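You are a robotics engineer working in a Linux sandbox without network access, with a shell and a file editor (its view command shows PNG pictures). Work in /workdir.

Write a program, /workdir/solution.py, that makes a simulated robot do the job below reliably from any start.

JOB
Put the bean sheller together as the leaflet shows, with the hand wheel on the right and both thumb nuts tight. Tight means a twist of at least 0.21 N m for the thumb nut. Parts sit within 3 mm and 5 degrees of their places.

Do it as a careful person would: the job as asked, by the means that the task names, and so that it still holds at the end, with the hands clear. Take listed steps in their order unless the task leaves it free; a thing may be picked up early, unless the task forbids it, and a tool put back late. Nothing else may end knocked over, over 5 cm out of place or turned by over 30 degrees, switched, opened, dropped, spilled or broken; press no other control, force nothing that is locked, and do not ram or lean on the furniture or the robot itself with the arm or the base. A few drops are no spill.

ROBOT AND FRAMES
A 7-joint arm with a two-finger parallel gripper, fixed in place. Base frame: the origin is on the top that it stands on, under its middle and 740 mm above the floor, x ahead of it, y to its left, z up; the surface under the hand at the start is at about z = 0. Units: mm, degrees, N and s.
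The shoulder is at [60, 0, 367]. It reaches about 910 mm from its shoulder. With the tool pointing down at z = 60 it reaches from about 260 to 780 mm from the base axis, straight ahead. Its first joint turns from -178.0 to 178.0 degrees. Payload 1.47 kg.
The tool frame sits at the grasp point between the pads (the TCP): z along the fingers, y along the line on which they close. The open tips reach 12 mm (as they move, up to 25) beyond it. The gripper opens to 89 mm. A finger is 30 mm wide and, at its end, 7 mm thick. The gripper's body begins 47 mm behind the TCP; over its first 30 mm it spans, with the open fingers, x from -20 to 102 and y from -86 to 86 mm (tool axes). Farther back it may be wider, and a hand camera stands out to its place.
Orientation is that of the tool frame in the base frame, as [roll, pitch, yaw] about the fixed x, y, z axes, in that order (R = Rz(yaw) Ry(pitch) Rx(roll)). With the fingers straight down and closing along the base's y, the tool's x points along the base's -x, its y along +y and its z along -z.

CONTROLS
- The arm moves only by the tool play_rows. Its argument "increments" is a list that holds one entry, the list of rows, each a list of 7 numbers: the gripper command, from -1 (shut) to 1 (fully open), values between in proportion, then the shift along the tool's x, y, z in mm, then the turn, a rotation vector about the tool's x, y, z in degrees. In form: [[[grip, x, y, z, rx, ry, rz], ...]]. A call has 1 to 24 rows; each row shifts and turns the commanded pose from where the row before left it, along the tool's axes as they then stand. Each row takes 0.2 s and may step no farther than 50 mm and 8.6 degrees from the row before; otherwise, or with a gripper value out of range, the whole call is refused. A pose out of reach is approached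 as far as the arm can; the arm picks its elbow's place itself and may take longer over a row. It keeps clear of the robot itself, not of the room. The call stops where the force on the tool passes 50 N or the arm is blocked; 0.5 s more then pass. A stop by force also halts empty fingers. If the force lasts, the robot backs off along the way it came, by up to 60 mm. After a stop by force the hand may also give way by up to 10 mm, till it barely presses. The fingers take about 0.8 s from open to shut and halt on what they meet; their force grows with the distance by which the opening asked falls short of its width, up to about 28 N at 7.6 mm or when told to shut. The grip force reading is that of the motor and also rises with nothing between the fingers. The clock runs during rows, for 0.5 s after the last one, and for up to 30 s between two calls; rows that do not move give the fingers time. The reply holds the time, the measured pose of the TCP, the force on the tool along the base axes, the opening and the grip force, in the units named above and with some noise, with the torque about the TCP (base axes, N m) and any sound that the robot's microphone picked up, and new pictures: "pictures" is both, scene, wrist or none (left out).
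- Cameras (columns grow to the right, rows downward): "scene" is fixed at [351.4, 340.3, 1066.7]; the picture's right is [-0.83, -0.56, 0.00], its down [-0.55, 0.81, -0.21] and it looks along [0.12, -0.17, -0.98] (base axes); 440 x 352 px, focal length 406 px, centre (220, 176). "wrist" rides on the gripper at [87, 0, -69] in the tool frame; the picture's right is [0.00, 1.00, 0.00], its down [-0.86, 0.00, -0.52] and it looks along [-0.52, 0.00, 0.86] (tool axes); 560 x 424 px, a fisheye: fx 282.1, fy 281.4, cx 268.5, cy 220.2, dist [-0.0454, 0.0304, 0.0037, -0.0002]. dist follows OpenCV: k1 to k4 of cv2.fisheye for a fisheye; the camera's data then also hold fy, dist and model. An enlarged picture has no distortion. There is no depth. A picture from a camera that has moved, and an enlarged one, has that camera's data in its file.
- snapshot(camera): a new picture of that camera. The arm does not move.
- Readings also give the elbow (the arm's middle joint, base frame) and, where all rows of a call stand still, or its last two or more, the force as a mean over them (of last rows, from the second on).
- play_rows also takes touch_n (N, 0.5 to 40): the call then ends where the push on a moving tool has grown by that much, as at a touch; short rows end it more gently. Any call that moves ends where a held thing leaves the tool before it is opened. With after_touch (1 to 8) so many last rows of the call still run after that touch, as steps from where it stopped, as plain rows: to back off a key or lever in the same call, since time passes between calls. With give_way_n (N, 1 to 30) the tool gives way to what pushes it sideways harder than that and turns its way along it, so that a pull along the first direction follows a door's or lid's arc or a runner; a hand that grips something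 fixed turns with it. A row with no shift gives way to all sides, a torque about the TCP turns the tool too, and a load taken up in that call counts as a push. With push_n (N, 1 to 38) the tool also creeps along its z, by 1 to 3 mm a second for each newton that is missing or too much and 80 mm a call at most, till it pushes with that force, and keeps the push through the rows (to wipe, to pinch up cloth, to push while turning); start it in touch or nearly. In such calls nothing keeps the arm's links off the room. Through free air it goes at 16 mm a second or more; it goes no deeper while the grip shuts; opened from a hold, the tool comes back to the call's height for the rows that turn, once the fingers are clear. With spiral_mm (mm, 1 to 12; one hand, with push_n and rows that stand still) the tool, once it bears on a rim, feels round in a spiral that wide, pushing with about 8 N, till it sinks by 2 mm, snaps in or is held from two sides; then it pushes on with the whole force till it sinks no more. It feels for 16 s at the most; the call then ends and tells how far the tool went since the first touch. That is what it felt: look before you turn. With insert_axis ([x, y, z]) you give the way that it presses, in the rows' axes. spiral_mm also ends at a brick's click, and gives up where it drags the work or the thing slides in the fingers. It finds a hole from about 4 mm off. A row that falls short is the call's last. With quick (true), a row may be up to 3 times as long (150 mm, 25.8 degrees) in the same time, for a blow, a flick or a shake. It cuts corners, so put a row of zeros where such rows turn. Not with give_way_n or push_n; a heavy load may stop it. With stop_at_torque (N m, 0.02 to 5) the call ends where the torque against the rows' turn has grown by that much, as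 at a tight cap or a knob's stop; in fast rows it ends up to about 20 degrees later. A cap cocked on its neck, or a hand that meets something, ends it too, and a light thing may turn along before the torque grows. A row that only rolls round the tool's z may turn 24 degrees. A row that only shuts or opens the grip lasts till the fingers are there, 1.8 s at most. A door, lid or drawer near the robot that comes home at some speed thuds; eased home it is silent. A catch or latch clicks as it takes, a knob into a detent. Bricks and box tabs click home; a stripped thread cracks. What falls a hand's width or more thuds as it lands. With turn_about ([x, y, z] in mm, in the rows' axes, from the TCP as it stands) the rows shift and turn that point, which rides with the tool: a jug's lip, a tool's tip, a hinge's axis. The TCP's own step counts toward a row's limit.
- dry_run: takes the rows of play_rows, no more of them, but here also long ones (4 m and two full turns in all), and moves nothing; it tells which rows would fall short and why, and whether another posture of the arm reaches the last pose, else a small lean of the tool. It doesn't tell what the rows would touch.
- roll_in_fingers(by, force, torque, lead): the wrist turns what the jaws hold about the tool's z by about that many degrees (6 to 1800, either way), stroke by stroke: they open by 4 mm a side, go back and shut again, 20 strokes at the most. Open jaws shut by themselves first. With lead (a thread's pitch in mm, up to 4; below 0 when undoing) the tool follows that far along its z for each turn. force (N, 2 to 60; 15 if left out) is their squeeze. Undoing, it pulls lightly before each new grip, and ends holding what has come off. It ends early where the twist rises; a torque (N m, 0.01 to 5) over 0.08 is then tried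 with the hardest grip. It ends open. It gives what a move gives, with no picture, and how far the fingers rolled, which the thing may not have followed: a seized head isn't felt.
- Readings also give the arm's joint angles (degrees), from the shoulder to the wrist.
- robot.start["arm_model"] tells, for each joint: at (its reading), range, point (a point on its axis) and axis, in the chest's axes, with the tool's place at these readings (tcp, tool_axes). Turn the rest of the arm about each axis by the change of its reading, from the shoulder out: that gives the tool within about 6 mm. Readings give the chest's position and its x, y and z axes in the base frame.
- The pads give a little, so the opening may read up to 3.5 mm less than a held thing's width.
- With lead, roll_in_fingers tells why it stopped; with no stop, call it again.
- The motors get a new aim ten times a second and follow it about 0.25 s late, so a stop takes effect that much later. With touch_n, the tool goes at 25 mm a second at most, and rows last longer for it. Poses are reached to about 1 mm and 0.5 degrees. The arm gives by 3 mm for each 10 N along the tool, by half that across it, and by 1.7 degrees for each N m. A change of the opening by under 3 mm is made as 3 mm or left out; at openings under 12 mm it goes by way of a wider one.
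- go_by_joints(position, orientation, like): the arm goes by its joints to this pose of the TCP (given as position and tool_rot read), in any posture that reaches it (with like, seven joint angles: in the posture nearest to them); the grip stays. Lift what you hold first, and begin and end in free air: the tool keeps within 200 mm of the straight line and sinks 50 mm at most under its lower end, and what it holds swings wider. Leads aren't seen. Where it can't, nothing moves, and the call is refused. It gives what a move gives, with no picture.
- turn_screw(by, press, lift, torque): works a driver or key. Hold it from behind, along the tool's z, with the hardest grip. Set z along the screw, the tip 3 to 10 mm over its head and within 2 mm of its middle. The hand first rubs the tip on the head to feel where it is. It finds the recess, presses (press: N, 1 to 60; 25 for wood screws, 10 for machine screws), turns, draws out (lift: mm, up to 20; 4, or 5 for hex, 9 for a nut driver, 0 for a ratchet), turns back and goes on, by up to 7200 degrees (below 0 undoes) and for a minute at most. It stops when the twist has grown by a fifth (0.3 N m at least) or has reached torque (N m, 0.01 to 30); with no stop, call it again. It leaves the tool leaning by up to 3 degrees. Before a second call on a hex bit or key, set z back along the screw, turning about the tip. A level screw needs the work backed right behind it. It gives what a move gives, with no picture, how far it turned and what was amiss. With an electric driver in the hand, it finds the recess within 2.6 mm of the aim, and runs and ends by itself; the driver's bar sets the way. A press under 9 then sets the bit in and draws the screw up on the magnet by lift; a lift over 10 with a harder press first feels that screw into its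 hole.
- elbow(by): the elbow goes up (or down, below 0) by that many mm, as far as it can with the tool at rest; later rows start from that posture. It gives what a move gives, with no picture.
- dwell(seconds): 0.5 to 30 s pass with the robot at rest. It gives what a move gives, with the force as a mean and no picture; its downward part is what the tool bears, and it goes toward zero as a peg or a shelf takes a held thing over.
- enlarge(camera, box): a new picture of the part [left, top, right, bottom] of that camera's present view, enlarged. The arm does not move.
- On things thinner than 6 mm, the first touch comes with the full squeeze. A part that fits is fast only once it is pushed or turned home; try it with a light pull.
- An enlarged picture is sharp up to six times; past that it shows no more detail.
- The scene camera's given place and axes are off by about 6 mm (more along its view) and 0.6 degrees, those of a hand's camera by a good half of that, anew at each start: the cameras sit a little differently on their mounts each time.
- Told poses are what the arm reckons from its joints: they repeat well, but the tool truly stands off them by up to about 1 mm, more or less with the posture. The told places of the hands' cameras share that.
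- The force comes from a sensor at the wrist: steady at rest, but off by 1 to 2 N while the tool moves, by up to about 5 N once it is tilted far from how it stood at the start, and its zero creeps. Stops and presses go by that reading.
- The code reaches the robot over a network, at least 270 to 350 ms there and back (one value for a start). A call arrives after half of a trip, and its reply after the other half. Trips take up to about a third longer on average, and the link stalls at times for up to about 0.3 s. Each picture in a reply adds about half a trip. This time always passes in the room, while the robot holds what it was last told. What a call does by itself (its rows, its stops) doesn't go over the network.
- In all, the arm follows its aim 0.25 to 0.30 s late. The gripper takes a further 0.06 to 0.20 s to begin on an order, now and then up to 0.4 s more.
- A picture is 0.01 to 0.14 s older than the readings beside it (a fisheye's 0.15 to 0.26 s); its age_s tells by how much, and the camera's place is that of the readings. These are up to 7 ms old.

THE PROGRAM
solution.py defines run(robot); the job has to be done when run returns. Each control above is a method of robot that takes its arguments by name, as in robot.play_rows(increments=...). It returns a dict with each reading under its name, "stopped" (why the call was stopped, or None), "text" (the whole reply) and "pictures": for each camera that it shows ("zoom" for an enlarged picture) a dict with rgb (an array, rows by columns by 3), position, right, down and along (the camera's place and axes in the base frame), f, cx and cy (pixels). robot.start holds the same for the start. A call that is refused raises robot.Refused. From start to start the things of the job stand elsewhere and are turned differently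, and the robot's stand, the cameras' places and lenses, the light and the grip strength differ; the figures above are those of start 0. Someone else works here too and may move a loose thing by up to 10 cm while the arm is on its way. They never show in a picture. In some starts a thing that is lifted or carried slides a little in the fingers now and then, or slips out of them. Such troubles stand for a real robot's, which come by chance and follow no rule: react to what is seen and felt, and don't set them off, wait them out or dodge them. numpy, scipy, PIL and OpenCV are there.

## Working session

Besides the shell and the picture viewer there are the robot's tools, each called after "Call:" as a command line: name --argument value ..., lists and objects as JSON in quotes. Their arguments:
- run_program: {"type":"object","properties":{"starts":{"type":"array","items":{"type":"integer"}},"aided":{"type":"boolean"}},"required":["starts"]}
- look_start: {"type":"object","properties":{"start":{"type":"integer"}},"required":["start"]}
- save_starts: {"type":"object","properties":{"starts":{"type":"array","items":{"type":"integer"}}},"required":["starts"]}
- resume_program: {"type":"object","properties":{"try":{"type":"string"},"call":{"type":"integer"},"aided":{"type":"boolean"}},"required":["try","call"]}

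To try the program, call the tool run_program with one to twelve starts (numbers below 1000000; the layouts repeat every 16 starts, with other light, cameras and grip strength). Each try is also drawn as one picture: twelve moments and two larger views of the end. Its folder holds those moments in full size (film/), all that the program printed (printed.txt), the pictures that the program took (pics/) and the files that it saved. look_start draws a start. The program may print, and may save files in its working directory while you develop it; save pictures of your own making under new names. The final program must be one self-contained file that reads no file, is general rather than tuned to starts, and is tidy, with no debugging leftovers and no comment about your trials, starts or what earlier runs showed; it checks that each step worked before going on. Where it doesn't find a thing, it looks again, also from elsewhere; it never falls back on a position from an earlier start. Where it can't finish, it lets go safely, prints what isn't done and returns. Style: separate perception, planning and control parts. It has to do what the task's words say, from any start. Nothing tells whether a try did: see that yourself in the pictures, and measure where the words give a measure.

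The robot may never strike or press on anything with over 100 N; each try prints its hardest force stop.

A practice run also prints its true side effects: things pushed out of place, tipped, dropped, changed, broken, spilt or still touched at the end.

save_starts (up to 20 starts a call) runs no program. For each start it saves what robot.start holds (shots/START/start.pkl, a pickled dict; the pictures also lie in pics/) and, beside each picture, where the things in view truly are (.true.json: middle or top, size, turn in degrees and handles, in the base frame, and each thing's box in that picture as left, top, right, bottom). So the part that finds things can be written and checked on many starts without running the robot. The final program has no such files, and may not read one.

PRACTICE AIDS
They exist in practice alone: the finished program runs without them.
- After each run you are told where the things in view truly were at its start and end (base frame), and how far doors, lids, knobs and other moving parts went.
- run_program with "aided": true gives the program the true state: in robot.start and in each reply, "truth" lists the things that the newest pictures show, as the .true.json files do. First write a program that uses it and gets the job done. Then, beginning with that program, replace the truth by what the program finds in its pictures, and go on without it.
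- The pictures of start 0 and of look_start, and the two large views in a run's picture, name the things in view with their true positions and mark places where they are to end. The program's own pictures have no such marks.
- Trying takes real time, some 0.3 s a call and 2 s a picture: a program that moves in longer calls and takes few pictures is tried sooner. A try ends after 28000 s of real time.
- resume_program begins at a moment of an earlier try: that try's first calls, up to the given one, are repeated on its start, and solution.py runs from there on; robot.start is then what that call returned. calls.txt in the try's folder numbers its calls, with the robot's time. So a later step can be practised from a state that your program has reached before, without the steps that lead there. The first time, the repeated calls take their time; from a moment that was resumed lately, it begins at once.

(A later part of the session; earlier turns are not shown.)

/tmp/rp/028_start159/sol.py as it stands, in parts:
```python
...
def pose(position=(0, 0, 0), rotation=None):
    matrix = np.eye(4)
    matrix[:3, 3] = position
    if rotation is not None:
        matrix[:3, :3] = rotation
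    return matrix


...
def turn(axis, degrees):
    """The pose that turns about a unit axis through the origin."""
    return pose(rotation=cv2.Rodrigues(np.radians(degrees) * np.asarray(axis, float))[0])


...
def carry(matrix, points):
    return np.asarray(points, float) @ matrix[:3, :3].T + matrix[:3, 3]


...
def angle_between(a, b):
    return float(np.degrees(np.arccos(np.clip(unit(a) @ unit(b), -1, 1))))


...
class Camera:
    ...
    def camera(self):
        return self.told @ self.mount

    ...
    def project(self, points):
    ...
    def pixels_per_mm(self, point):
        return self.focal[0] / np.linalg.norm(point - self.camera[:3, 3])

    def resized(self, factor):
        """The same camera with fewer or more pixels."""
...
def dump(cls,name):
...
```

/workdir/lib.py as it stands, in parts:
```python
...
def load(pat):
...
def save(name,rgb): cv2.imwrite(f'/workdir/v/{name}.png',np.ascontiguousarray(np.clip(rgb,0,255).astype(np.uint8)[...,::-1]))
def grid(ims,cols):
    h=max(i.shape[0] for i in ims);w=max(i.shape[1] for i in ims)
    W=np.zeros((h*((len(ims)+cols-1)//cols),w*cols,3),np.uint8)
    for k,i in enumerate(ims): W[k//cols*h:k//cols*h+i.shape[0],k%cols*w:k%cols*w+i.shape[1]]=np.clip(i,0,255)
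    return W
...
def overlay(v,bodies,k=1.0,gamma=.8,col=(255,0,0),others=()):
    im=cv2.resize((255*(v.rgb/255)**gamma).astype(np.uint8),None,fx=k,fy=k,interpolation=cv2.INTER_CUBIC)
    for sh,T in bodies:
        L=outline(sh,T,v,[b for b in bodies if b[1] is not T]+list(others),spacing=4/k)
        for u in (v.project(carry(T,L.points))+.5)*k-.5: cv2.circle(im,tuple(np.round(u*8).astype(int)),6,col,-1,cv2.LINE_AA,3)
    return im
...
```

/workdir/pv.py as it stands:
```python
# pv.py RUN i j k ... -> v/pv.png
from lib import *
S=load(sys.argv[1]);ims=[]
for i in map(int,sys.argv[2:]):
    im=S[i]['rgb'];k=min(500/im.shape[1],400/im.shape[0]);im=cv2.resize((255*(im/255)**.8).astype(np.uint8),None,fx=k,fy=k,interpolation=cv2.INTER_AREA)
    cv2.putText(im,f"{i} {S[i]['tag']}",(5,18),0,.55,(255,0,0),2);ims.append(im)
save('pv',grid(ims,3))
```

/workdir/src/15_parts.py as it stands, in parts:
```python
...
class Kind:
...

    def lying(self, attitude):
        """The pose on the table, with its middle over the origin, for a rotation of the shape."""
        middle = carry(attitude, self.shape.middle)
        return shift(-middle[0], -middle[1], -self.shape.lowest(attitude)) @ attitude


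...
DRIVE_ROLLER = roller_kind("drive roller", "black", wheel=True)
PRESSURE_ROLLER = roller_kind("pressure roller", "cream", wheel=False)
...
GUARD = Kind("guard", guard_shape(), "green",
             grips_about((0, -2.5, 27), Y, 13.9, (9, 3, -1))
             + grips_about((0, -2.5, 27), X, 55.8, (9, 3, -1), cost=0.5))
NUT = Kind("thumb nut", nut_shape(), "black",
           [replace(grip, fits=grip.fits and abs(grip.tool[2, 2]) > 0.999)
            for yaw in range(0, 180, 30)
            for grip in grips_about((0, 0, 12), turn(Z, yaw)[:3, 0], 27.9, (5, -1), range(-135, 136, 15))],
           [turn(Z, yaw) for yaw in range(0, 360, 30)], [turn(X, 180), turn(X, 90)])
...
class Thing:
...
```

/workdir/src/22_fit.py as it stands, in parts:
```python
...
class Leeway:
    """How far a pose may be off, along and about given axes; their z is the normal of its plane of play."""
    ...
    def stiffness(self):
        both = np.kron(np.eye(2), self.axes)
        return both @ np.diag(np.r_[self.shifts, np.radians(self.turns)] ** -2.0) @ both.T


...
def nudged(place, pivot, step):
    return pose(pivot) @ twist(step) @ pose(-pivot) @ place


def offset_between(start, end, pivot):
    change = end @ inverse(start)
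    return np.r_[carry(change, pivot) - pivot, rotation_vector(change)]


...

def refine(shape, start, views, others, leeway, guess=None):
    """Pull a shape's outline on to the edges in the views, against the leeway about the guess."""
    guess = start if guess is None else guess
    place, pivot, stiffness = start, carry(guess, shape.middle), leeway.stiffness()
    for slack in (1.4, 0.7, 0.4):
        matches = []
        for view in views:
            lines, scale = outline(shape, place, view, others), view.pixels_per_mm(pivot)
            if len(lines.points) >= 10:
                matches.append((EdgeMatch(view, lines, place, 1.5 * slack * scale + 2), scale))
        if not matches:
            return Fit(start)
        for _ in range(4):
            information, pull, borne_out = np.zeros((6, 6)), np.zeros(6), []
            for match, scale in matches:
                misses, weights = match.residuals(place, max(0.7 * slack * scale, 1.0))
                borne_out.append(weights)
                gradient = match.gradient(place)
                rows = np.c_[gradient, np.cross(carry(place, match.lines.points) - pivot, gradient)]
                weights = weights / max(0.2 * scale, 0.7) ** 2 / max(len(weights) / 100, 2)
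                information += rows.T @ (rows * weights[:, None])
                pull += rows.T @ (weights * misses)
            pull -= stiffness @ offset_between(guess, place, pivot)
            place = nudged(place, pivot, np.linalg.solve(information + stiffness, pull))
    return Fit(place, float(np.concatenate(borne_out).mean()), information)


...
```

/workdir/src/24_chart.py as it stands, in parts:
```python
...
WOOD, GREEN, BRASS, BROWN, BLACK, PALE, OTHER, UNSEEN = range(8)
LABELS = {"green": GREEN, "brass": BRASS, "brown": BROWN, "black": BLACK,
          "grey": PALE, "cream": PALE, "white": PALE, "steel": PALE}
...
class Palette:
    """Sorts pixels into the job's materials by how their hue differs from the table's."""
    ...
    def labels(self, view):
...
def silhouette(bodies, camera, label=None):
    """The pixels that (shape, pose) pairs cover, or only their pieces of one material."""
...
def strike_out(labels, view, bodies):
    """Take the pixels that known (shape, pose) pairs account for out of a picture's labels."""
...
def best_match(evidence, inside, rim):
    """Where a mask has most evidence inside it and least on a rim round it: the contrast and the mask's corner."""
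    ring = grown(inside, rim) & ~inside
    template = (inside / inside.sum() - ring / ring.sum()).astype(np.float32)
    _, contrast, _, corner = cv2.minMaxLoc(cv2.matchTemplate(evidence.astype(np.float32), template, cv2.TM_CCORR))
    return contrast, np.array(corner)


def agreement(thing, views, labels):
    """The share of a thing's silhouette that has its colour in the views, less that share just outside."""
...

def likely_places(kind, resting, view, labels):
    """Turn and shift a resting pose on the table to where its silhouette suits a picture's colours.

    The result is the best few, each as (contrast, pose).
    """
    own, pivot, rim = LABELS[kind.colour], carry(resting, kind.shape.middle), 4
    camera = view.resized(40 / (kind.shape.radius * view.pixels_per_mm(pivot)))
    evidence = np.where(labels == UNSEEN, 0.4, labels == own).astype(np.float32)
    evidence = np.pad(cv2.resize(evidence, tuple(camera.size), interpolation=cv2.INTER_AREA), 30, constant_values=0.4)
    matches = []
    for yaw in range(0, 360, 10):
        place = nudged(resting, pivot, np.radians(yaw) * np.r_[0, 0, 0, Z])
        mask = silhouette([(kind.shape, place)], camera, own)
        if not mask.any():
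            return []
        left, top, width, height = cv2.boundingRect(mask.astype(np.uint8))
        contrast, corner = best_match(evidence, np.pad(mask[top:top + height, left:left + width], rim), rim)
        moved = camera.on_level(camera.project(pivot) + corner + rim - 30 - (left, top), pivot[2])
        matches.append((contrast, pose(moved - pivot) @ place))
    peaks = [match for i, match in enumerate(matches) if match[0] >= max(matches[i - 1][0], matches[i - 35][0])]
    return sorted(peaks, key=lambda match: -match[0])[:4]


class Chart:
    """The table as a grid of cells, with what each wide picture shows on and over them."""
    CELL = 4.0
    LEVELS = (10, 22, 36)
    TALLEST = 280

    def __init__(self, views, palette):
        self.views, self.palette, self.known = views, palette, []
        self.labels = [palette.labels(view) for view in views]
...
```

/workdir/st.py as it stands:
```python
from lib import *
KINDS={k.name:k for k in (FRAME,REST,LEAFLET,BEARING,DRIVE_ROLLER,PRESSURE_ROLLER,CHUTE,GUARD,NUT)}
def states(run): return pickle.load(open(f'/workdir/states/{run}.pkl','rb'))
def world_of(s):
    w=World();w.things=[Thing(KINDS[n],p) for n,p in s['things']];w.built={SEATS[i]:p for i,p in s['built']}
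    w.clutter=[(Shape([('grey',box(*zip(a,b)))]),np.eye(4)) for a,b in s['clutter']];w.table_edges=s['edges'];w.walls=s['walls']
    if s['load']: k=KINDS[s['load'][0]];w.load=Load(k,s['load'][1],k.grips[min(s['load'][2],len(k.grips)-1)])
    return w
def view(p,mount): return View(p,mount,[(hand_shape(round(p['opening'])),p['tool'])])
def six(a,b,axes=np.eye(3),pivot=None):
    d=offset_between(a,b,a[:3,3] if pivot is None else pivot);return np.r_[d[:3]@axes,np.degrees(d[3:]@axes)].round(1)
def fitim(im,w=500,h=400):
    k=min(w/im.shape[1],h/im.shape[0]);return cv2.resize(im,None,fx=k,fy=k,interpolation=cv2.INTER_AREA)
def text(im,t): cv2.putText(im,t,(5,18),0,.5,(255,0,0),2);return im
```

Call:
run_program --starts '[160,163,165,167,170,173]' --aided true

```text
start 160: the program ran to its end; ended at 414 s after 243 calls; force stops 0; side effects: sh guard is still touched; sh drive was dropped, not set down; sh chute was dropped, not set down; sh bearing2 was dropped, not set down; picture: runs/030_start160/film.png
truly, at the start (base frame, mm): sheller frame middle [534.0, 58.0, 63.0], turned -47.0 degrees; roller bearing middle [695.0, 324.0, 14.0], turned 43.0 degrees; roller bearing middle [589.0, 334.0, 14.0], turned -30.0 degrees; roller bearing middle [429.0, 160.0, 14.0], turned 96.0 degrees; roller bearing middle [665.0, 284.0, 14.0], turned 123.0 degrees; drive roller middle [317.0, -58.0, 36.0], turned -162.0 degrees; pressure roller middle [347.0, -124.0, 36.0], turned -162.0 degrees; feed chute middle [572.0, 457.0, 37.0], turned 125.0 degrees; finger guard middle [822.0, 234.0, 18.0], turned -138.0 degrees; thumb nut middle [524.0, -281.0, 9.0], turned -11.0 degrees; thumb nut middle [483.0, -226.0, 9.0], turned -27.0 degrees; roller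 rest middle [335.0, -89.0, 20.0], turned -162.0 degrees; sheller leaflet middle [703.0, -79.0, 133.0], turned -133.0 degrees
truly, at the end (base frame, mm):

start 163: the program ran to its end; ended at 510 s after 282 calls; force stops 0; side effects: sh bearing2 was dropped, not set down; sh idler was dropped, not set down; sh bearing0 was dropped, not set down; sh bearing3 was dropped, not set down; sh bearing1 was dropped, not set down; sh drive was dropped, not set down; picture: runs/030_start163/film.png
truly, at the start (base frame, mm): sheller frame middle [289.0, -175.0, 63.0], turned -96.0 degrees; roller bearing middle [548.0, 129.0, 14.0], turned -4.0 degrees; roller bearing middle [401.0, 79.0, 14.0], turned -133.0 degrees; roller bearing middle [412.0, 235.0, 14.0], turned -138.0 degrees; roller bearing middle [424.0, 163.0, 14.0], turned -177.0 degrees; drive roller middle [183.0, -394.0, 36.0], turned -94.0 degrees; pressure roller middle [255.0, -391.0, 36.0], turned -94.0 degrees; feed chute middle [263.0, 148.0, 37.0], turned 51.0 degrees; finger guard middle [530.0, 258.0, 18.0], turned 53.0 degrees; thumb nut middle [413.0, -275.0, 9.0], turned -123.0 degrees; thumb nut middle [459.0, -442.0, 9.0], turned 2.0 degrees; sheller leaflet middle [576.0, -150.0, 133.0], turned -90.0 degrees
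truly, at the end (base frame, mm):

start 165: the program ran to its end; ended at 477 s after 262 calls; force stops 0; side effects: sh bearing0 was dropped, not set down; sh bearing3 was dropped, not set down; sh bearing1 was dropped, not set down; picture: runs/030_start165/film.png
truly, at the start (base frame, mm): sheller frame middle [291.0, 4.0, 63.0], turned 41.0 degrees; roller bearing middle [461.0, 26.0, 14.0], turned 88.0 degrees; roller bearing middle [591.0, -17.0, 14.0], turned 82.0 degrees; roller bearing middle [640.0, 245.0, 14.0], turned 71.0 degrees; roller bearing middle [486.0, 114.0, 14.0], turned 5.0 degrees; drive roller middle [127.0, -178.0, 21.0], turned -119.0 degrees; pressure roller middle [252.0, -222.0, 36.0], turned -130.0 degrees; feed chute middle [543.0, 226.0, 37.0], turned 62.0 degrees; finger guard middle [788.0, 12.0, 18.0], turned 110.0 degrees; thumb nut middle [382.0, -184.0, 9.0], turned 52.0 degrees; thumb nut middle [367.0, -357.0, 9.0], turned 8.0 degrees; sheller leaflet middle [600.0, -215.0, 133.0], turned -137.0 degrees; roller rest middle [225.0, -199.0, 20.0], turned -130.0 degrees
truly, at the end (base frame, mm): sheller frame middle [291.0, 4.0, 63.0], turned 41.0 degrees; roller bearing middle [233.0, -48.0, 28.0], turned 42.0 degrees; roller bearing middle [403.0, -17.0, 10.0], turned -24.0 degrees; roller bearing middle [640.0, 245.0, 14.0], turned 71.0 degrees; roller bearing middle [518.0, 213.0, 17.0], turned -140.0 degrees; drive roller middle [125.0, -177.0, 22.0], turned -120.0 degrees; pressure roller middle [236.0, -30.0, 103.0], turned 38.0 degrees; feed chute middle [587.0, 252.0, 37.0], turned 132.0 degrees; finger guard middle [788.0, 12.0, 18.0], turned 110.0 degrees; thumb nut middle [317.0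, 66.0, 128.0], turned -75.0 degrees; thumb nut middle [367.0, -357.0, 9.0], turned 8.0 degrees; sheller leaflet middle [600.0, -215.0, 133.0], turned -137.0 degrees; roller rest middle [224.0, -198.0, 20.0], turned -130.0 degrees

start 167: the program ran to its end; ended at 473 s after 271 calls; force stops 0; side effects: sh chute was dropped, not set down; sh idler was dropped, not set down; sh bearing3 was dropped, not set down; picture: runs/030_start167/film.png
truly, at the start (base frame, mm): sheller frame middle [451.0, 140.0, 63.0], turned 8.0 degrees; roller bearing middle [653.0, 212.0, 14.0], turned 165.0 degrees; roller bearing middle [624.0, 275.0, 14.0], turned 57.0 degrees; roller bearing middle [498.0, -19.0, 14.0], turned -123.0 degrees; roller bearing middle [502.0, 392.0, 14.0], turned 90.0 degrees; drive roller middle [253.0, -77.0, 36.0], turned -138.0 degrees; pressure roller middle [308.0, -125.0, 36.0], turned -138.0 degrees; feed chute middle [564.0, 315.0, 37.0], turned -179.0 degrees; finger guard middle [880.0, 162.0, 18.0], turned 175.0 degrees; thumb nut middle [382.0, -27.0, 9.0], turned -100.0 degrees; thumb nut middle [375.0, -152.0, 9.0], turned -75.0 degrees; sheller leaflet middle [657.0, -90.0, 133.0], turned -135.0 degrees; roller rest middle [283.0, -98.0, 20.0], turned -138.0 degrees
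truly, at the end (base frame, mm):

start 170: the program ran to its end; ended at 498 s after 284 calls; force stops 0; side effects: sh bearing3 was dropped, not set down; sh bearing1 was dropped, not set down; sh chute was dropped, not set down; sh bearing2 was dropped, not set down; sh bearing0 was dropped, not set down; sh guard was dropped, not set down; picture: runs/030_start170/film.png
truly, at the start (base frame, mm): sheller frame middle [396.0, 130.0, 63.0], turned 36.0 degrees; roller bearing middle [607.0, 164.0, 14.0], turned 172.0 degrees; roller bearing middle [596.0, 74.0, 14.0], turned 104.0 degrees; roller bearing middle [641.0, 236.0, 14.0], turned 147.0 degrees; roller bearing middle [689.0, 320.0, 14.0], turned 105.0 degrees; drive roller middle [251.0, -24.0, 36.0], turned -165.0 degrees; pressure roller middle [278.0, -92.0, 36.0], turned -165.0 degrees; feed chute middle [545.0, 218.0, 37.0], turned 35.0 degrees; finger guard middle [800.0, 311.0, 18.0], turned 27.0 degrees; thumb nut middle [435.0, -114.0, 9.0], turned -145.0 degrees; thumb nut middle [449.0, -294.0, 9.0], turned -15.0 degrees
truly, at the end (base frame, mm):

start 173: the program ran to its end; ended at 580 s after 313 calls; force stops 0; side effects: sh bearing1 was dropped, not set down; sh chute was dropped, not set down; sh bearing0 was dropped, not set down; sh bearing2 was dropped, not set down; picture: runs/030_start173/film.png
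truly, at the start (base frame, mm): sheller frame middle [271.0, 201.0, 63.0], turned -99.0 degrees; roller bearing middle [394.0, 140.0, 14.0], turned 54.0 degrees; roller bearing middle [307.0, 612.0, 14.0], turned 151.0 degrees; roller bearing middle [349.0, 466.0, 14.0], turned -72.0 degrees; roller bearing middle [432.0, 531.0, 14.0], turned -54.0 degrees; drive roller middle [198.0, -102.0, 36.0], turned -97.0 degrees; pressure roller middle [270.0, -103.0, 36.0], turned -97.0 degrees; feed chute middle [407.0, 397.0, 37.0], turned -62.0 degrees; finger guard middle [206.0, 473.0, 18.0], turned 59.0 degrees; thumb nut middle [346.0, 49.0, 9.0], turned 27.0 degrees; thumb nut middle [402.0, -28.0, 9.0], turned 70.0 degrees; sheller leaflet middle [585.0, 166.0, 133.0], turned -91.0 degrees; roller rest middle [234.0, -98.0, 20.0], turned -97.0 degrees
truly, at the end (base frame, mm): sheller frame middle [271.0, 201.0, 63.0], turned -99.0 degrees; roller bearing middle [466.0, 91.0, 17.0], turned 94.0 degrees; roller bearing middle [280.0, 476.0, 10.0], turned 175.0 degrees; roller bearing middle [158.0, 308.0, 14.0], turned 77.0 degrees; roller bearing middle [432.0, 531.0, 14.0], turned -54.0 degrees; drive roller middle [198.0, -102.0, 36.0], turned -97.0 degrees; pressure roller middle [380.0, 172.0, 16.0], turned 154.0 degrees; feed chute middle [337.0, 531.0, 18.0], turned -9.0 degrees; finger guard middle [205.0, 473.0, 18.0], turned 59.0 degrees; thumb nut middle [476.0, 164.0, 13.0], turned 73.0 degrees; thumb nut middle [290.0, 137.0, 128.0], turned 156.0 degrees; sheller leaflet middle [587.0, 167.0, 133.0], turned -90.0 degrees; roller rest middle [234.0, -98.0, 20.0], turned -97.0 degrees
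```

```bash
cd /workdir; grep -hE "skip|lost|Trace|Error" runs/030_*/log.txt | cut -c1-100 | sed 's/^#[0-9]* p[0-9]* //' | sort | uniq -c; cat > d0.py <<'EOF'
from st import *
import os
D=[]
for d in sorted(glob.glob('runs/030_start*')):
    S=load(os.path.basename(d))
    for x in pickle.load(open(d+'/drops.pkl','rb')):
        x['run']=d[-3:];x['shots']=[S[i] for i in x['pics']];D.append(x)
pickle.dump(D,open('drops.pkl','wb'))
print(len(D))
for part in (0,1):
    ims=[]
    for i,x in list(enumerate(D))[part*24:part*24+24]:
        t=x['truth']
        if not x['shots']: ims.append(np.zeros((10,10,3)));continue
        ims.append(text(fitim((255*(x['shots'][0]['rgb']/255)**.8).astype(np.uint8),240,240),f"{i} z{t['centre'][2]:.0f} t{t['tilt']} n{len(x['pics'])}"))
    if ims: save(f'pv{part}',grid(ims,6))
EOF
python3 d0.py
```

```text
     16 lost bearing
      4 lost chute
      4 lost drive roller
      4 lost guard
      4 lost pressure roller
      4 lost thumb nut
      2 skip the arm did not get where it was sent
      1 skip the chute did not come free
      1 skip the fingers missed the chute
      1 skip the hand met something on its way to the bearing
      1 skip the hand met something on its way to the drive rollerTraceback (most recent call last):
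  File "/workdir/d0.py", line 6, in <module>
    for x in pickle.load(open(d+'/drops.pkl','rb')):
                         ~~~~^^^^^^^^^^^^^^^^^^^^^
FileNotFoundError: [Errno 2] No such file or directory: 'runs/030_start160/drops.pkl'
```

View /workdir/v/pv0.png

```text
The path /workdir/v/pv0.png does not exist. Please provide a valid path.
```

View /workdir/v/pv1.png

```text
The path /workdir/v/pv1.png does not exist. Please provide a valid path.
```

```bash
cd /workdir; grep -vE "SWING|recognise" runs/030_start160/log.txt | cut -c1-170 | head -30; cat > q3.py <<'EOF'
from st import *
S=load('030_start160')
for i,p in enumerate(S): print(i,p['tag'],len(p['truth'] or []),end=' | ')
EOF
python3 q3.py; ls runs/030*/drops.pkl
```

```text
#47 p13   calibrate [-0.9  3.4  1.8 -0.3 -0.  -0. ]
#88 p26   survey 153.5 lacking [] leaflets ['-0 -0 2 0 0', '-766 -630 -0 -93 0'] frame -1 1 -0 -0 0 clutter 65 173 walls [(135, -686), (-135, -1038)]
#94 p27   measure thumb nut [ 0.5  0.4 -0.3  0.   0.1  5.6] [0.84]
#100 p27   pick [ 482. -225.    8.] tilt 0 cost 2.6 w 27.9 28.1 [-28.  15.  -0. 126.   0.  39. -86.]
#102 p27    SOUND thud
#105 p28 lost thumb nut
#110 p29   measure bearing [ 0.3  0.3 -0.3  0.1  0.   0. ] [0.73]
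#116 p29   pick [428. 160.  14.] tilt 0 cost 0.0 w 19.1 18.7 [ 22.   2.   1. 142.   0.  36.  17.]
#118 p29    SOUND thud
#121 p30 lost bearing
#125 p31   measure bearing [-0.4  0.1 -0.   0.  -0.  -0.1] [0.82]
#131 p31   pick [589. 334.  14.] tilt 0 cost 0.3 w 19.1 18.7 [ 32.  39.   0.  87.  -0.  54. 152.]
#138 p32 lost bearing
#143 p33   measure bearing [-0.1 -0.3 -0.1 -0.1  0.   0.1] [0.83]
#149 p33   pick [695. 325.  14.] tilt 30 cost 4.8 w 19.1 18.7 [ 49.  56. -11.  62. -24.  64. 101.]
#156 p34 lost bearing
#160 p35   measure bearing [ 0.5 -0.2 -0.1  0.  -0.  -0.1] [0.82]
#166 p35   pick [665. 284.  14.] tilt 0 cost 0.0 w 19.1 18.7 [25. 49.  0. 70.  0. 62. -8.]
#174 p36 lost bearing
#179 p37   measure chute [ 0.2  0.2  0.2  0.3 -0.   0.1] [0.65]
#185 p37   pick [572. 457.  36.] tilt 0 cost 0.0 w 60.2 60.0 [42. 52. -0. 58.  0. 70.  7.]
#187 p37    SOUND thud
#190 p38 lost chute
#196 p39   measure pressure roller [-0.6  0.4  0.3  0.  -0.   0. ] [0.79]
#202 p39   pick [ 347. -123.   36.] tilt 0 cost 0.0 w 27.1 26.4 [-23. -13.  -0. 160.   0.  32. -41.]
#209 p40 lost pressure roller
#214 p41   measure drive roller [-0.4  0.6  0.1  0.  -0.  -0. ] [0.7]
#220 p41   pick [316. -57.  36.] tilt 0 cost 0.1 w 27.1 26.4 [-14. -30.   0. 170.  -0.  40. -32.]
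#222 p41    SOUND thud
#225 p42 lost drive roller
0 look 11 | 1 look 11 | 2 look 10 | 3 look 5 | 4 look 6 | 5 look 9 | 6 look 11 | 7 look 12 | 8 look 16 | 9 look 16 | 10 find 13 | 11 calibrate 13 | 12 calibrate 13 | 13 calibrate 13 | 14 find 12 | 15 find 15 | 16 find 15 | 17 find 15 | 18 find 13 | 19 find 11 | 20 find 12 | 21 find 12 | 22 find 12 | 23 find 13 | 24 find 14 | 25 find 14 | 26 find 11 | 27 measure 16 | 28  0 | 29 measure 0 | 30  0 | 31 measure 0 | 32  0 | 33 measure 0 | 34  0 | 35 measure 0 | 36  0 | 37 measure 0 | 38  0 | 39 measure 0 | 40  0 | 41 measure 0 | 42  0 | 43 measure 0 | 44  0 | runs/030_start163/drops.pkl
runs/030_start165/drops.pkl
runs/030_start167/drops.pkl
runs/030_start170/drops.pkl
runs/030_start173/drops.pkl
```

```bash
cd /workdir; python3 pv.py 030_start160 28 30 32 34 36 38 40 42 44; grep -hE " drop " runs/030_*/log.txt | sed "s/'size.*'yaw/yaw/; s/'foot.*}//; s/'//g" | cut -c1-150
```

```text
#127 p32 drop {name: thumb nut, centre: [325.0, 212.0, 14.0], yaw: -103.0, tilt: 90,  [29, 30, 31, 32]
#122 p32 drop {name: thumb nut, centre: [317.0, 66.0, 128.0], yaw: -75.0, tilt: 0,  [29, 30, 31, 32]
#153 p38 drop {name: roller bearing, centre: [233.0, -48.0, 28.0], yaw: 42.0, tilt: 0,  [35, 36, 37, 38]
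#180 p44 drop {name: roller bearing, centre: [518.0, 213.0, 17.0], yaw: -140.0, tilt: 90,  [41, 42, 43, 44]
#207 p50 drop {name: roller bearing, centre: [403.0, -17.0, 10.0], yaw: -24.0, tilt: 90,  [47, 48, 49, 50]
#231 p56 drop {name: roller bearing, centre: [640.0, 245.0, 14.0], yaw: 71.0, tilt: 0,  [53, 54, 55, 56]
#262 p62 drop {name: pressure roller, centre: [236.0, -30.0, 103.0], yaw: 38.0, tilt: 126,  [59, 60, 61, 62]
#118 p32 drop {name: thumb nut, centre: [322.0, 127.0, 9.0], yaw: -99.0, tilt: 0,  [29, 30, 31, 32]
#143 p36 drop {name: thumb nut, centre: [244.0, -226.0, 9.0], yaw: 163.0, tilt: 180,  [33, 34, 35, 36]
#132 p34 drop {name: thumb nut, centre: [476.0, 164.0, 13.0], yaw: 73.0, tilt: 50,  [31, 32, 33, 34]
#163 p40 drop {name: thumb nut, centre: [290.0, 137.0, 128.0], yaw: 156.0, tilt: 0,  [37, 38, 39, 40]
#190 p46 drop {name: roller bearing, centre: [466.0, 91.0, 17.0], yaw: 94.0, tilt: 90,  [43, 44, 45, 46]
#222 p52 drop {name: roller bearing, centre: [158.0, 308.0, 14.0], yaw: 77.0, tilt: 0,  [49, 50, 51, 52]
#250 p58 drop {name: roller bearing, centre: [280.0, 476.0, 10.0], yaw: 175.0, tilt: 90,  [55, 56, 57, 58]
#277 p64 drop {name: feed chute, centre: [337.0, 531.0, 18.0], yaw: -9.0, tilt: 79,  [61, 62, 63, 64]
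#313 p70 drop {name: pressure roller, centre: [380.0, 172.0, 16.0], yaw: 154.0, tilt: 97,  [67, 68, 69, 70]
```

View /workdir/v/pv.png

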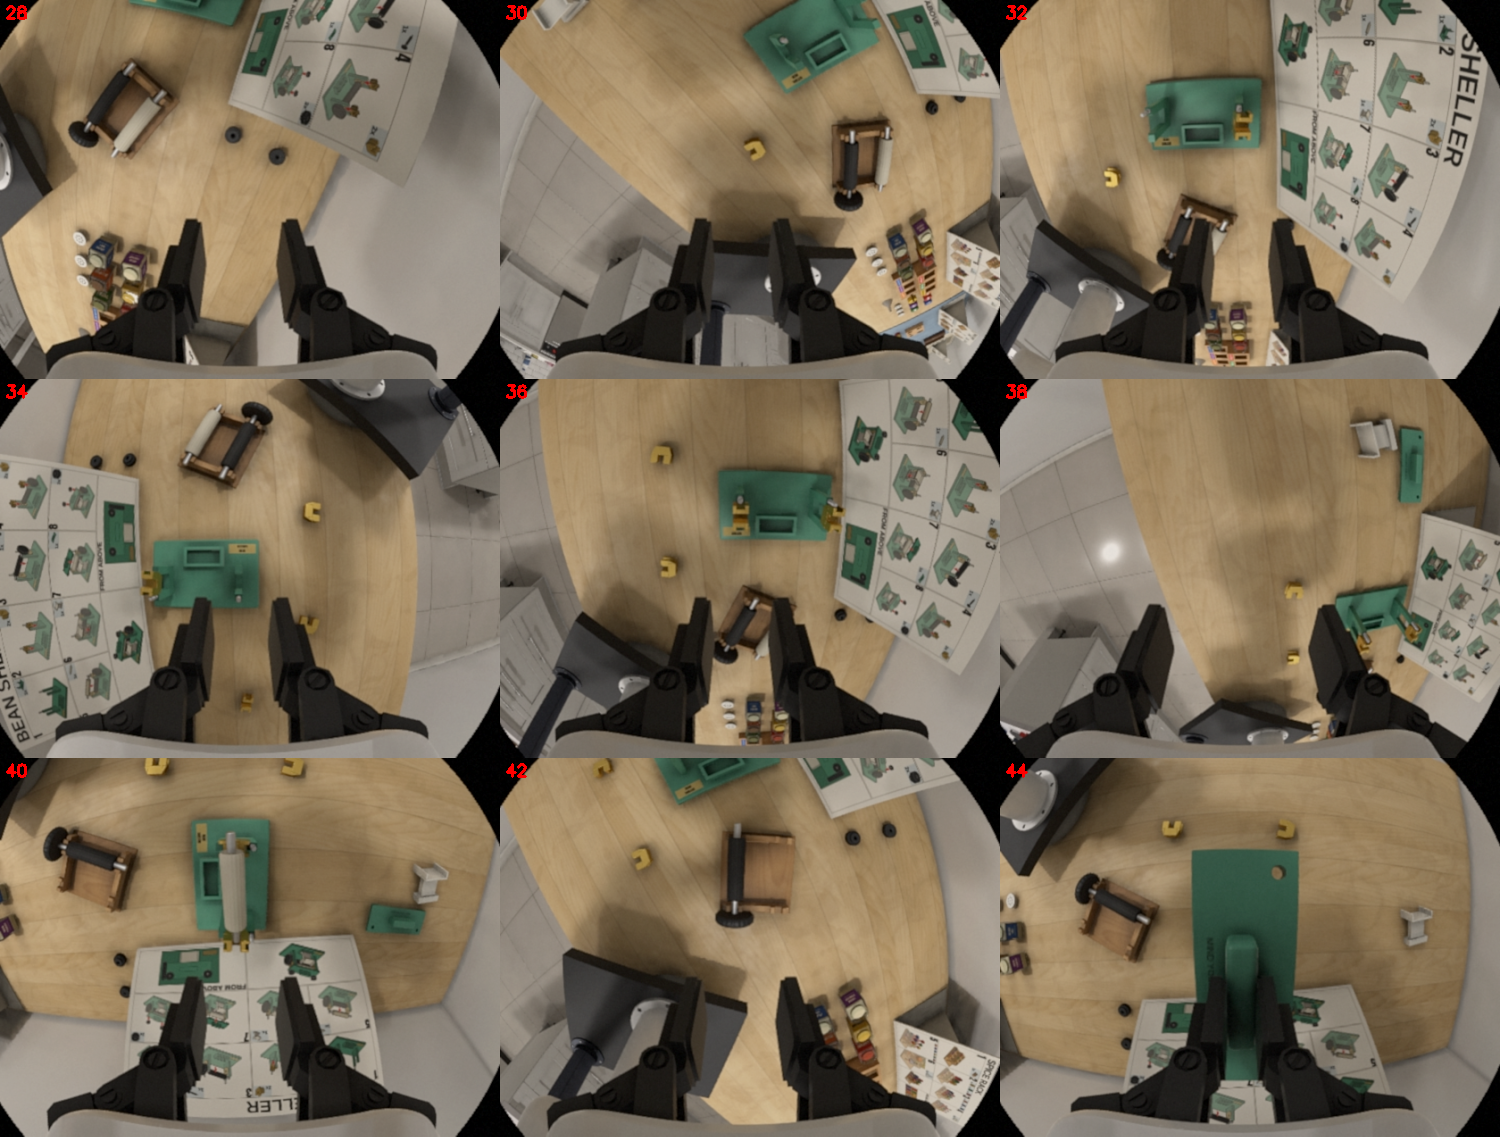

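```bash
cd /workdir; sed -i "s#for d in sorted(glob.glob('runs/030_start\*')):#for d in sorted(os.path.dirname(f) for f in glob.glob('runs/030_start*/drops.pkl')):#" d0.py; python3 - <<'EOF'
s=open('/workdir/d0.py').read()
s=s[:s.index('for part')]+'''
ims=[text(fitim((255*(p['rgb']/255)**.8).astype(np.uint8),190,190),f"{i} z{x['truth']['centre'][2]:.0f} t{x['truth']['tilt']}") for i,x in enumerate(D) for p in x['shots']]
save('pv',grid(ims,8))
'''
open('/workdir/d0.py','w').write(s)
EOF
python3 d0.py
```

```text
16
```

View /workdir/v/pv.png

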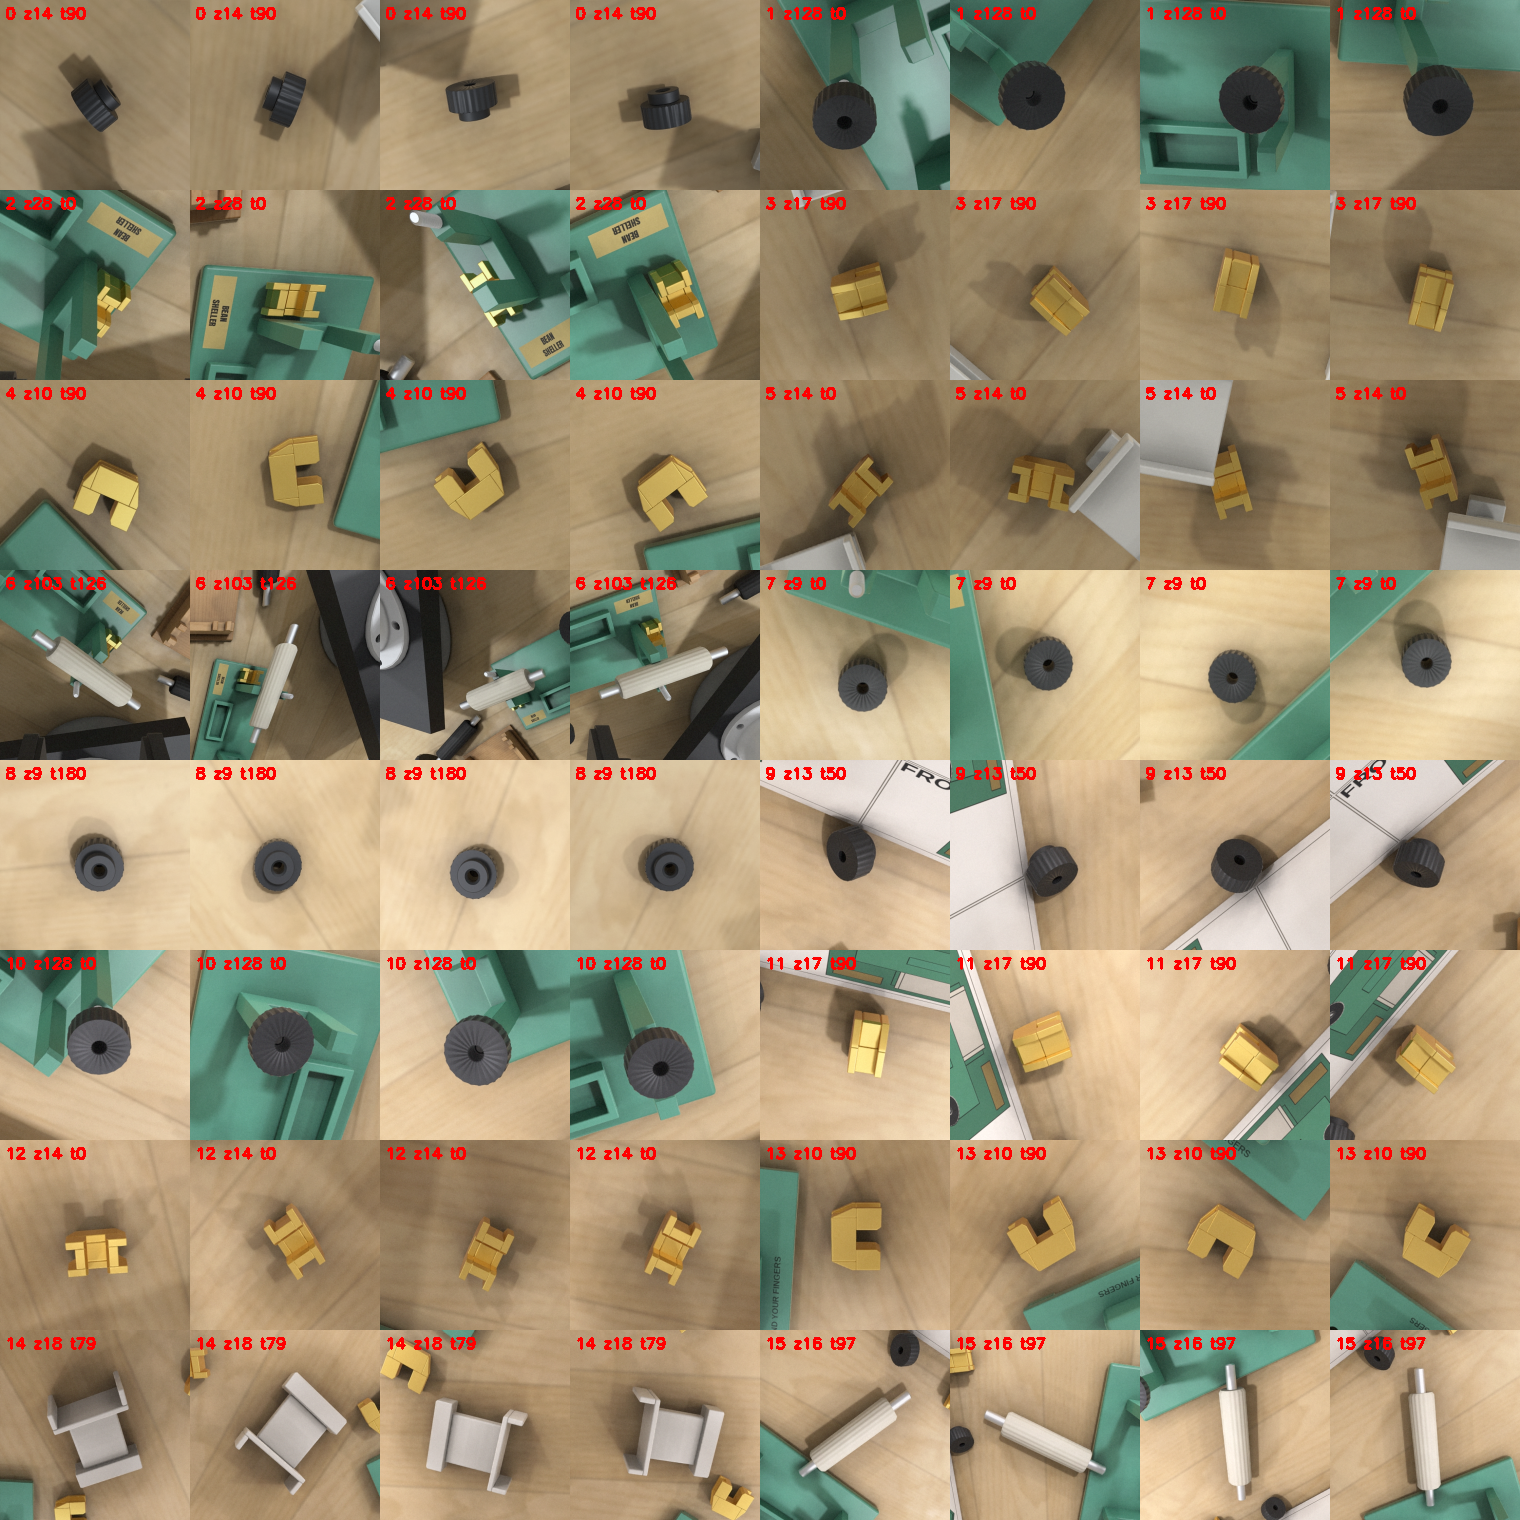

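```bash
cd /workdir; python3 - <<'EOF'
import re
def sub(path,old,new):
    s=open(path).read();assert s.count(old)==1,(path,old[:60],s.count(old));open(path,'w').write(s.replace(old,new))
sub('src/22_fit.py','def refine(shape, start, views, others, leeway, guess=None):\n    """Pull a shape\'s outline on to the edges in the views, against the leeway about the guess."""\n    guess = start if guess is None else guess\n    place, pivot, stiffness = start, carry(guess, shape.middle), leeway.stiffness()\n    for slack in (1.4, 0.7, 0.4):',
 'def refine(shape, start, views, others, leeway, slacks=(1.4, 0.7, 0.4)):\n    """Pull a shape\'s outline on to the edges that lie within ever less slack (mm), against the leeway."""\n    place, pivot, stiffness = start, carry(start, shape.middle), leeway.stiffness()\n    for slack in slacks:')
sub('src/22_fit.py','offset_between(guess, place, pivot)','offset_between(start, place, pivot)')
s=open('src/24_chart.py').read()
a=s.index('def likely_places');b=s.index('class Chart:')
s=s[:a]+'''class Evidence:
    """Where a view shows a kind's colour, at a size at which its silhouettes are quickly matched."""
    RIM, BORDER = 4, 30

    def __init__(self, kind, view, labels, middle):
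        self.shape, self.own = kind.shape, LABELS[kind.colour]
        self.camera = view.resized(32 / (kind.shape.radius * view.pixels_per_mm(middle)))
        shares = np.where(labels == UNSEEN, 0.4, labels == self.own).astype(np.float32)
        self.shares = np.pad(cv2.resize(shares, tuple(self.camera.size), interpolation=cv2.INTER_AREA),
                             self.BORDER, constant_values=0.4)

    def match(self, place):
        """The best contrast of a pose's silhouette anywhere in the picture, and the ray through its middle there."""
        mask, pixel = silhouette([(self.shape, place)], self.camera, self.own), self.camera.project(carry(place, self.shape.middle))
        if not mask.any():
            return 0.0, self.camera.rays(pixel)
        left, top, width, height = cv2.boundingRect(mask.astype(np.uint8))
        contrast, corner = best_match(self.shares, np.pad(mask[top:top + height, left:left + width], self.RIM), self.RIM)
        return contrast, self.camera.rays(pixel + corner + self.RIM - self.BORDER - (left, top))


def shifted_to_suit(kind, place, evidences):
    """A pose moved to where its silhouettes suit the views, keeping its height if there is but one; and its contrast."""
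    middle = carry(place, kind.shape.middle)
    contrasts, rays = zip(*(evidence.match(place) for evidence in evidences))
    across = [np.eye(3) - np.outer(ray, ray) for ray in rays] + [1e-5 * np.diag(Z)]
    points = [evidence.camera.camera[:3, 3] for evidence in evidences] + [middle]
    crossing = np.linalg.solve(sum(across), sum(matrix @ point for matrix, point in zip(across, points)))
    apart = max(np.linalg.norm(matrix @ (crossing - point)) for matrix, point in zip(across, points))
    return np.mean(contrasts) - 0.5 * apart / kind.shape.radius, pose(crossing - middle) @ place


def likely_places(kind, poses, evidences, yaw_step, count):
    """Turn poses about the vertical and shift them to suit the views' colours; the best few that differ."""
    matches = [shifted_to_suit(kind, nudged(place, carry(place, kind.shape.middle), np.r_[0, 0, 0, Z * np.radians(yaw)]), evidences)
               for place in poses for yaw in range(0, 360, yaw_step)]
    chosen = []
    for contrast, place in sorted(matches, key=lambda match: -match[0]):
        if contrast > 0.2 and len(chosen) < count and all(kind.angle_apart(place, other) > 1.5 * yaw_step for other in chosen):
            chosen.append(place)
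    return chosen


'''+s[b:]
open('src/24_chart.py','w').write(s)
sub('src/15_parts.py','''    def lying(self, attitude):''','''    def angle_apart(self, one, other):
        """The least turn, in degrees, between two poses of the part."""
        trace = max(np.sum(one[:3, :3] * (other @ same)[:3, :3]) for same in self.alike)
        return np.degrees(np.arccos(np.clip((trace - 1) / 2, -1, 1)))

    def lying(self, attitude):''')
EOF
cat > d1.py <<'EOF'
from st import *
D=pickle.load(open('drops.pkl','rb'))
def attitudes(kind):
    if kind in(DRIVE_ROLLER,PRESSURE_ROLLER): return [turn(Y,p) for p in range(-90,91,15)]
    if kind is NUT: return [turn(Y,p) for p in range(0,181,15)]
    return [turn(Y,p)@turn(Z,r) for p in np.arange(0,181,22.5) for r in np.linspace(0,180*(1+(kind is GUARD)),max(int(8.2*np.sin(np.radians(p))*(1+(kind is GUARD))),1),endpoint=False)]
def locate(kind,middle,views,labels,known,dbg):
    ev=[Evidence(kind,v,l,middle) for v,l in zip(views,labels)]
    at=lambda m,atts:[pose(m)@a@pose(-kind.shape.middle) for a in atts]
    t=time.time()
    rough=likely_places(kind,at(middle,attitudes(kind)[::4]),ev,45,1)
    if not rough: return []
    places=likely_places(kind,at(carry(rough[0],kind.shape.middle),attitudes(kind)),ev,20,10)
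    t1=time.time();fits=[]
    for place in places:
        f=refine(kind.shape,place,views,known,Leeway((6,6,6),(15,15,15)),(3,2,1.4,1,.7,.4))
        th=Thing(kind,f.place);a=agreement(th,views,labels);fits.append((f.support+a,f.support,a,th,kind.angle_apart(place,f.place),len(fits)))
    dbg.append(f'{t1-t:.1f}s {time.time()-t1:.1f}s')
    return sorted(fits,key=lambda f:-f[0])
ims=[];rng=np.random.default_rng(0)
for i in (eval(sys.argv[1]) if len(sys.argv)>1 else range(len(D))):
    x=D[i];kind=KINDS[x['kind']];t=x['truth'];c=np.array(t['centre'])
    views=[view(p,x['mount']) for p in x['shots'][:3]];pal=Palette.__new__(Palette);pal.table=x['table']
    known=[(KINDS[n].shape,p) for n,p in x['things']];labels=[pal.labels(v) for v in views]
    for v,l in zip(views,labels): strike_out(l,v,known)
    dbg=[];fits=locate(kind,c+rng.uniform(-1,1,3)*(6,6,20),views,labels,known,dbg)
    print(i,kind.name,t['tilt'],*dbg,' | '.join(f'{s:.2f} {a:.2f} t{angle_between(th.place[:3,2],Z):.0f} d{np.linalg.norm(th.middle-c):.1f} #{n} mv{mv:.0f} ap{kind.angle_apart(th.place,fits[0][3].place):.0f}' for m,s,a,th,mv,n in fits[:4]),flush=True)
    if fits: ims+=[text(fitim(overlay(v,[fits[0][3].body],others=known),250,250),f'{i}') for v in views]
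save('pv',grid(ims,6))
EOF
python3 d1.py
```

```text
0 thumb nut 90 1.5s 0.7s 0.71 0.77 t90 d0.3 #0 mv10 ap0 | 0.32 0.66 t64 d3.5 #1 mv17 ap29 | 0.36 0.62 t78 d3.4 #7 mv19 ap168 | 0.27 0.64 t114 d4.3 #3 mv10 ap26
1 thumb nut 0 0.8s 0.9s 0.77 0.91 t1 d0.8 #2 mv15 ap0 | 0.77 0.91 t1 d0.9 #4 mv30 ap2 | 0.52 0.91 t179 d5.6 #0 mv15 ap180 | 0.46 0.84 t48 d3.0 #5 mv13 ap49
2 bearing 0 
3 bearing 90 2.9s 1.0s 0.77 0.94 t90 d1.5 #0 mv9 ap0 | 0.59 0.85 t91 d2.2 #1 mv7 ap178 | 0.50 0.74 t170 d1.1 #2 mv10 ap80 | 0.48 0.74 t90 d3.3 #6 mv19 ap7
4 bearing 90 3.2s 1.6s 0.64 0.82 t90 d1.9 #4 mv35 ap0 | 0.64 0.82 t90 d1.9 #0 mv6 ap0 | 0.63 0.82 t90 d1.9 #7 mv39 ap0 | 0.56 0.75 t94 d0.9 #1 mv29 ap5
5 bearing 0 3.1s 1.3s 0.57 0.85 t0 d2.2 #0 mv9 ap0 | 0.41 0.83 t3 d2.0 #4 mv24 ap3 | 0.41 0.71 t162 d3.1 #9 mv13 ap161 | 0.40 0.68 t93 d2.4 #1 mv3 ap94
6 pressure roller 126 0.8s 0.4s 0.68 0.91 t8 d1.4 #0 mv9 ap0 | 0.29 0.56 t34 d30.6 #1 mv9 ap46 | 0.24 0.45 t70 d68.7 #4 mv8 ap80 | 0.21 0.43 t48 d25.0 #3 mv4 ap43
7 thumb nut 0 1.8s 0.9s 0.74 0.88 t1 d1.1 #2 mv5 ap0 | 0.73 0.88 t1 d1.1 #7 mv30 ap4 | 0.47 0.88 t179 d4.7 #0 mv3 ap180 | 0.40 0.87 t45 d1.9 #3 mv2 ap48
8 thumb nut 180 1.8s 0.8s 0.71 0.90 t0 d6.8 #3 mv5 ap0 | 0.54 0.90 t179 d1.2 #0 mv1 ap179 | 0.41 0.88 t46 d4.6 #6 mv6 ap46 | 0.37 0.87 t43 d5.3 #4 mv15 ap44
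9 thumb nut 50 1.9s 0.9s 0.68 0.81 t52 d2.0 #0 mv14 ap0 | 0.49 0.75 t129 d4.5 #3 mv16 ap180 | 0.43 0.79 t11 d3.3 #4 mv31 ap62 | 0.42 0.78 t11 d3.4 #6 mv11 ap61
10 thumb nut 0 0.7s 0.8s 0.79 0.92 t1 d2.0 #1 mv1 ap0 | 0.53 0.92 t179 d6.1 #0 mv2 ap180 | 0.46 0.86 t48 d3.6 #3 mv10 ap50 | 0.43 0.86 t133 d6.1 #4 mv7 ap132
11 bearing 90 2.7s 1.0s 0.62 0.75 t92 d2.9 #0 mv4 ap0 | 0.49 0.74 t88 d2.7 #1 mv5 ap180 | 0.33 0.56 t172 d7.4 #2 mv8 ap96 | 0.27 0.56 t3 d5.1 #3 mv6 ap94
12 bearing 0 2.6s 1.0s 0.77 0.90 t0 d1.8 #0 mv3 ap0 | 0.42 0.72 t174 d2.6 #1 mv7 ap174 | 0.39 0.71 t94 d3.3 #7 mv13 ap94 | 0.39 0.71 t89 d3.9 #2 mv7 ap89
13 bearing 90 2.8s 1.1s 0.73 0.94 t90 d2.0 #0 mv5 ap0 | 0.73 0.94 t90 d2.0 #6 mv36 ap0 | 0.73 0.94 t90 d2.0 #5 mv34 ap0 | 0.65 0.83 t90 d2.3 #3 mv30 ap6
14 chute 79 2.2s 1.0s 0.60 0.92 t78 d1.4 #0 mv12 ap0 | 0.28 0.79 t77 d2.4 #3 mv25 ap16 | 0.24 0.71 t87 d2.0 #2 mv16 ap31 | 0.22 0.68 t120 d7.2 #1 mv13 ap162
15 pressure roller 97 0.6s 0.6s 0.26 0.69 t12 d3.3 #0 mv9 ap0 | 0.26 0.63 t26 d4.9 #2 mv15 ap16 | 0.21 0.54 t25 d17.0 #1 mv5 ap29 | 0.17 0.37 t76 d55.6 #5 mv5 ap77
```

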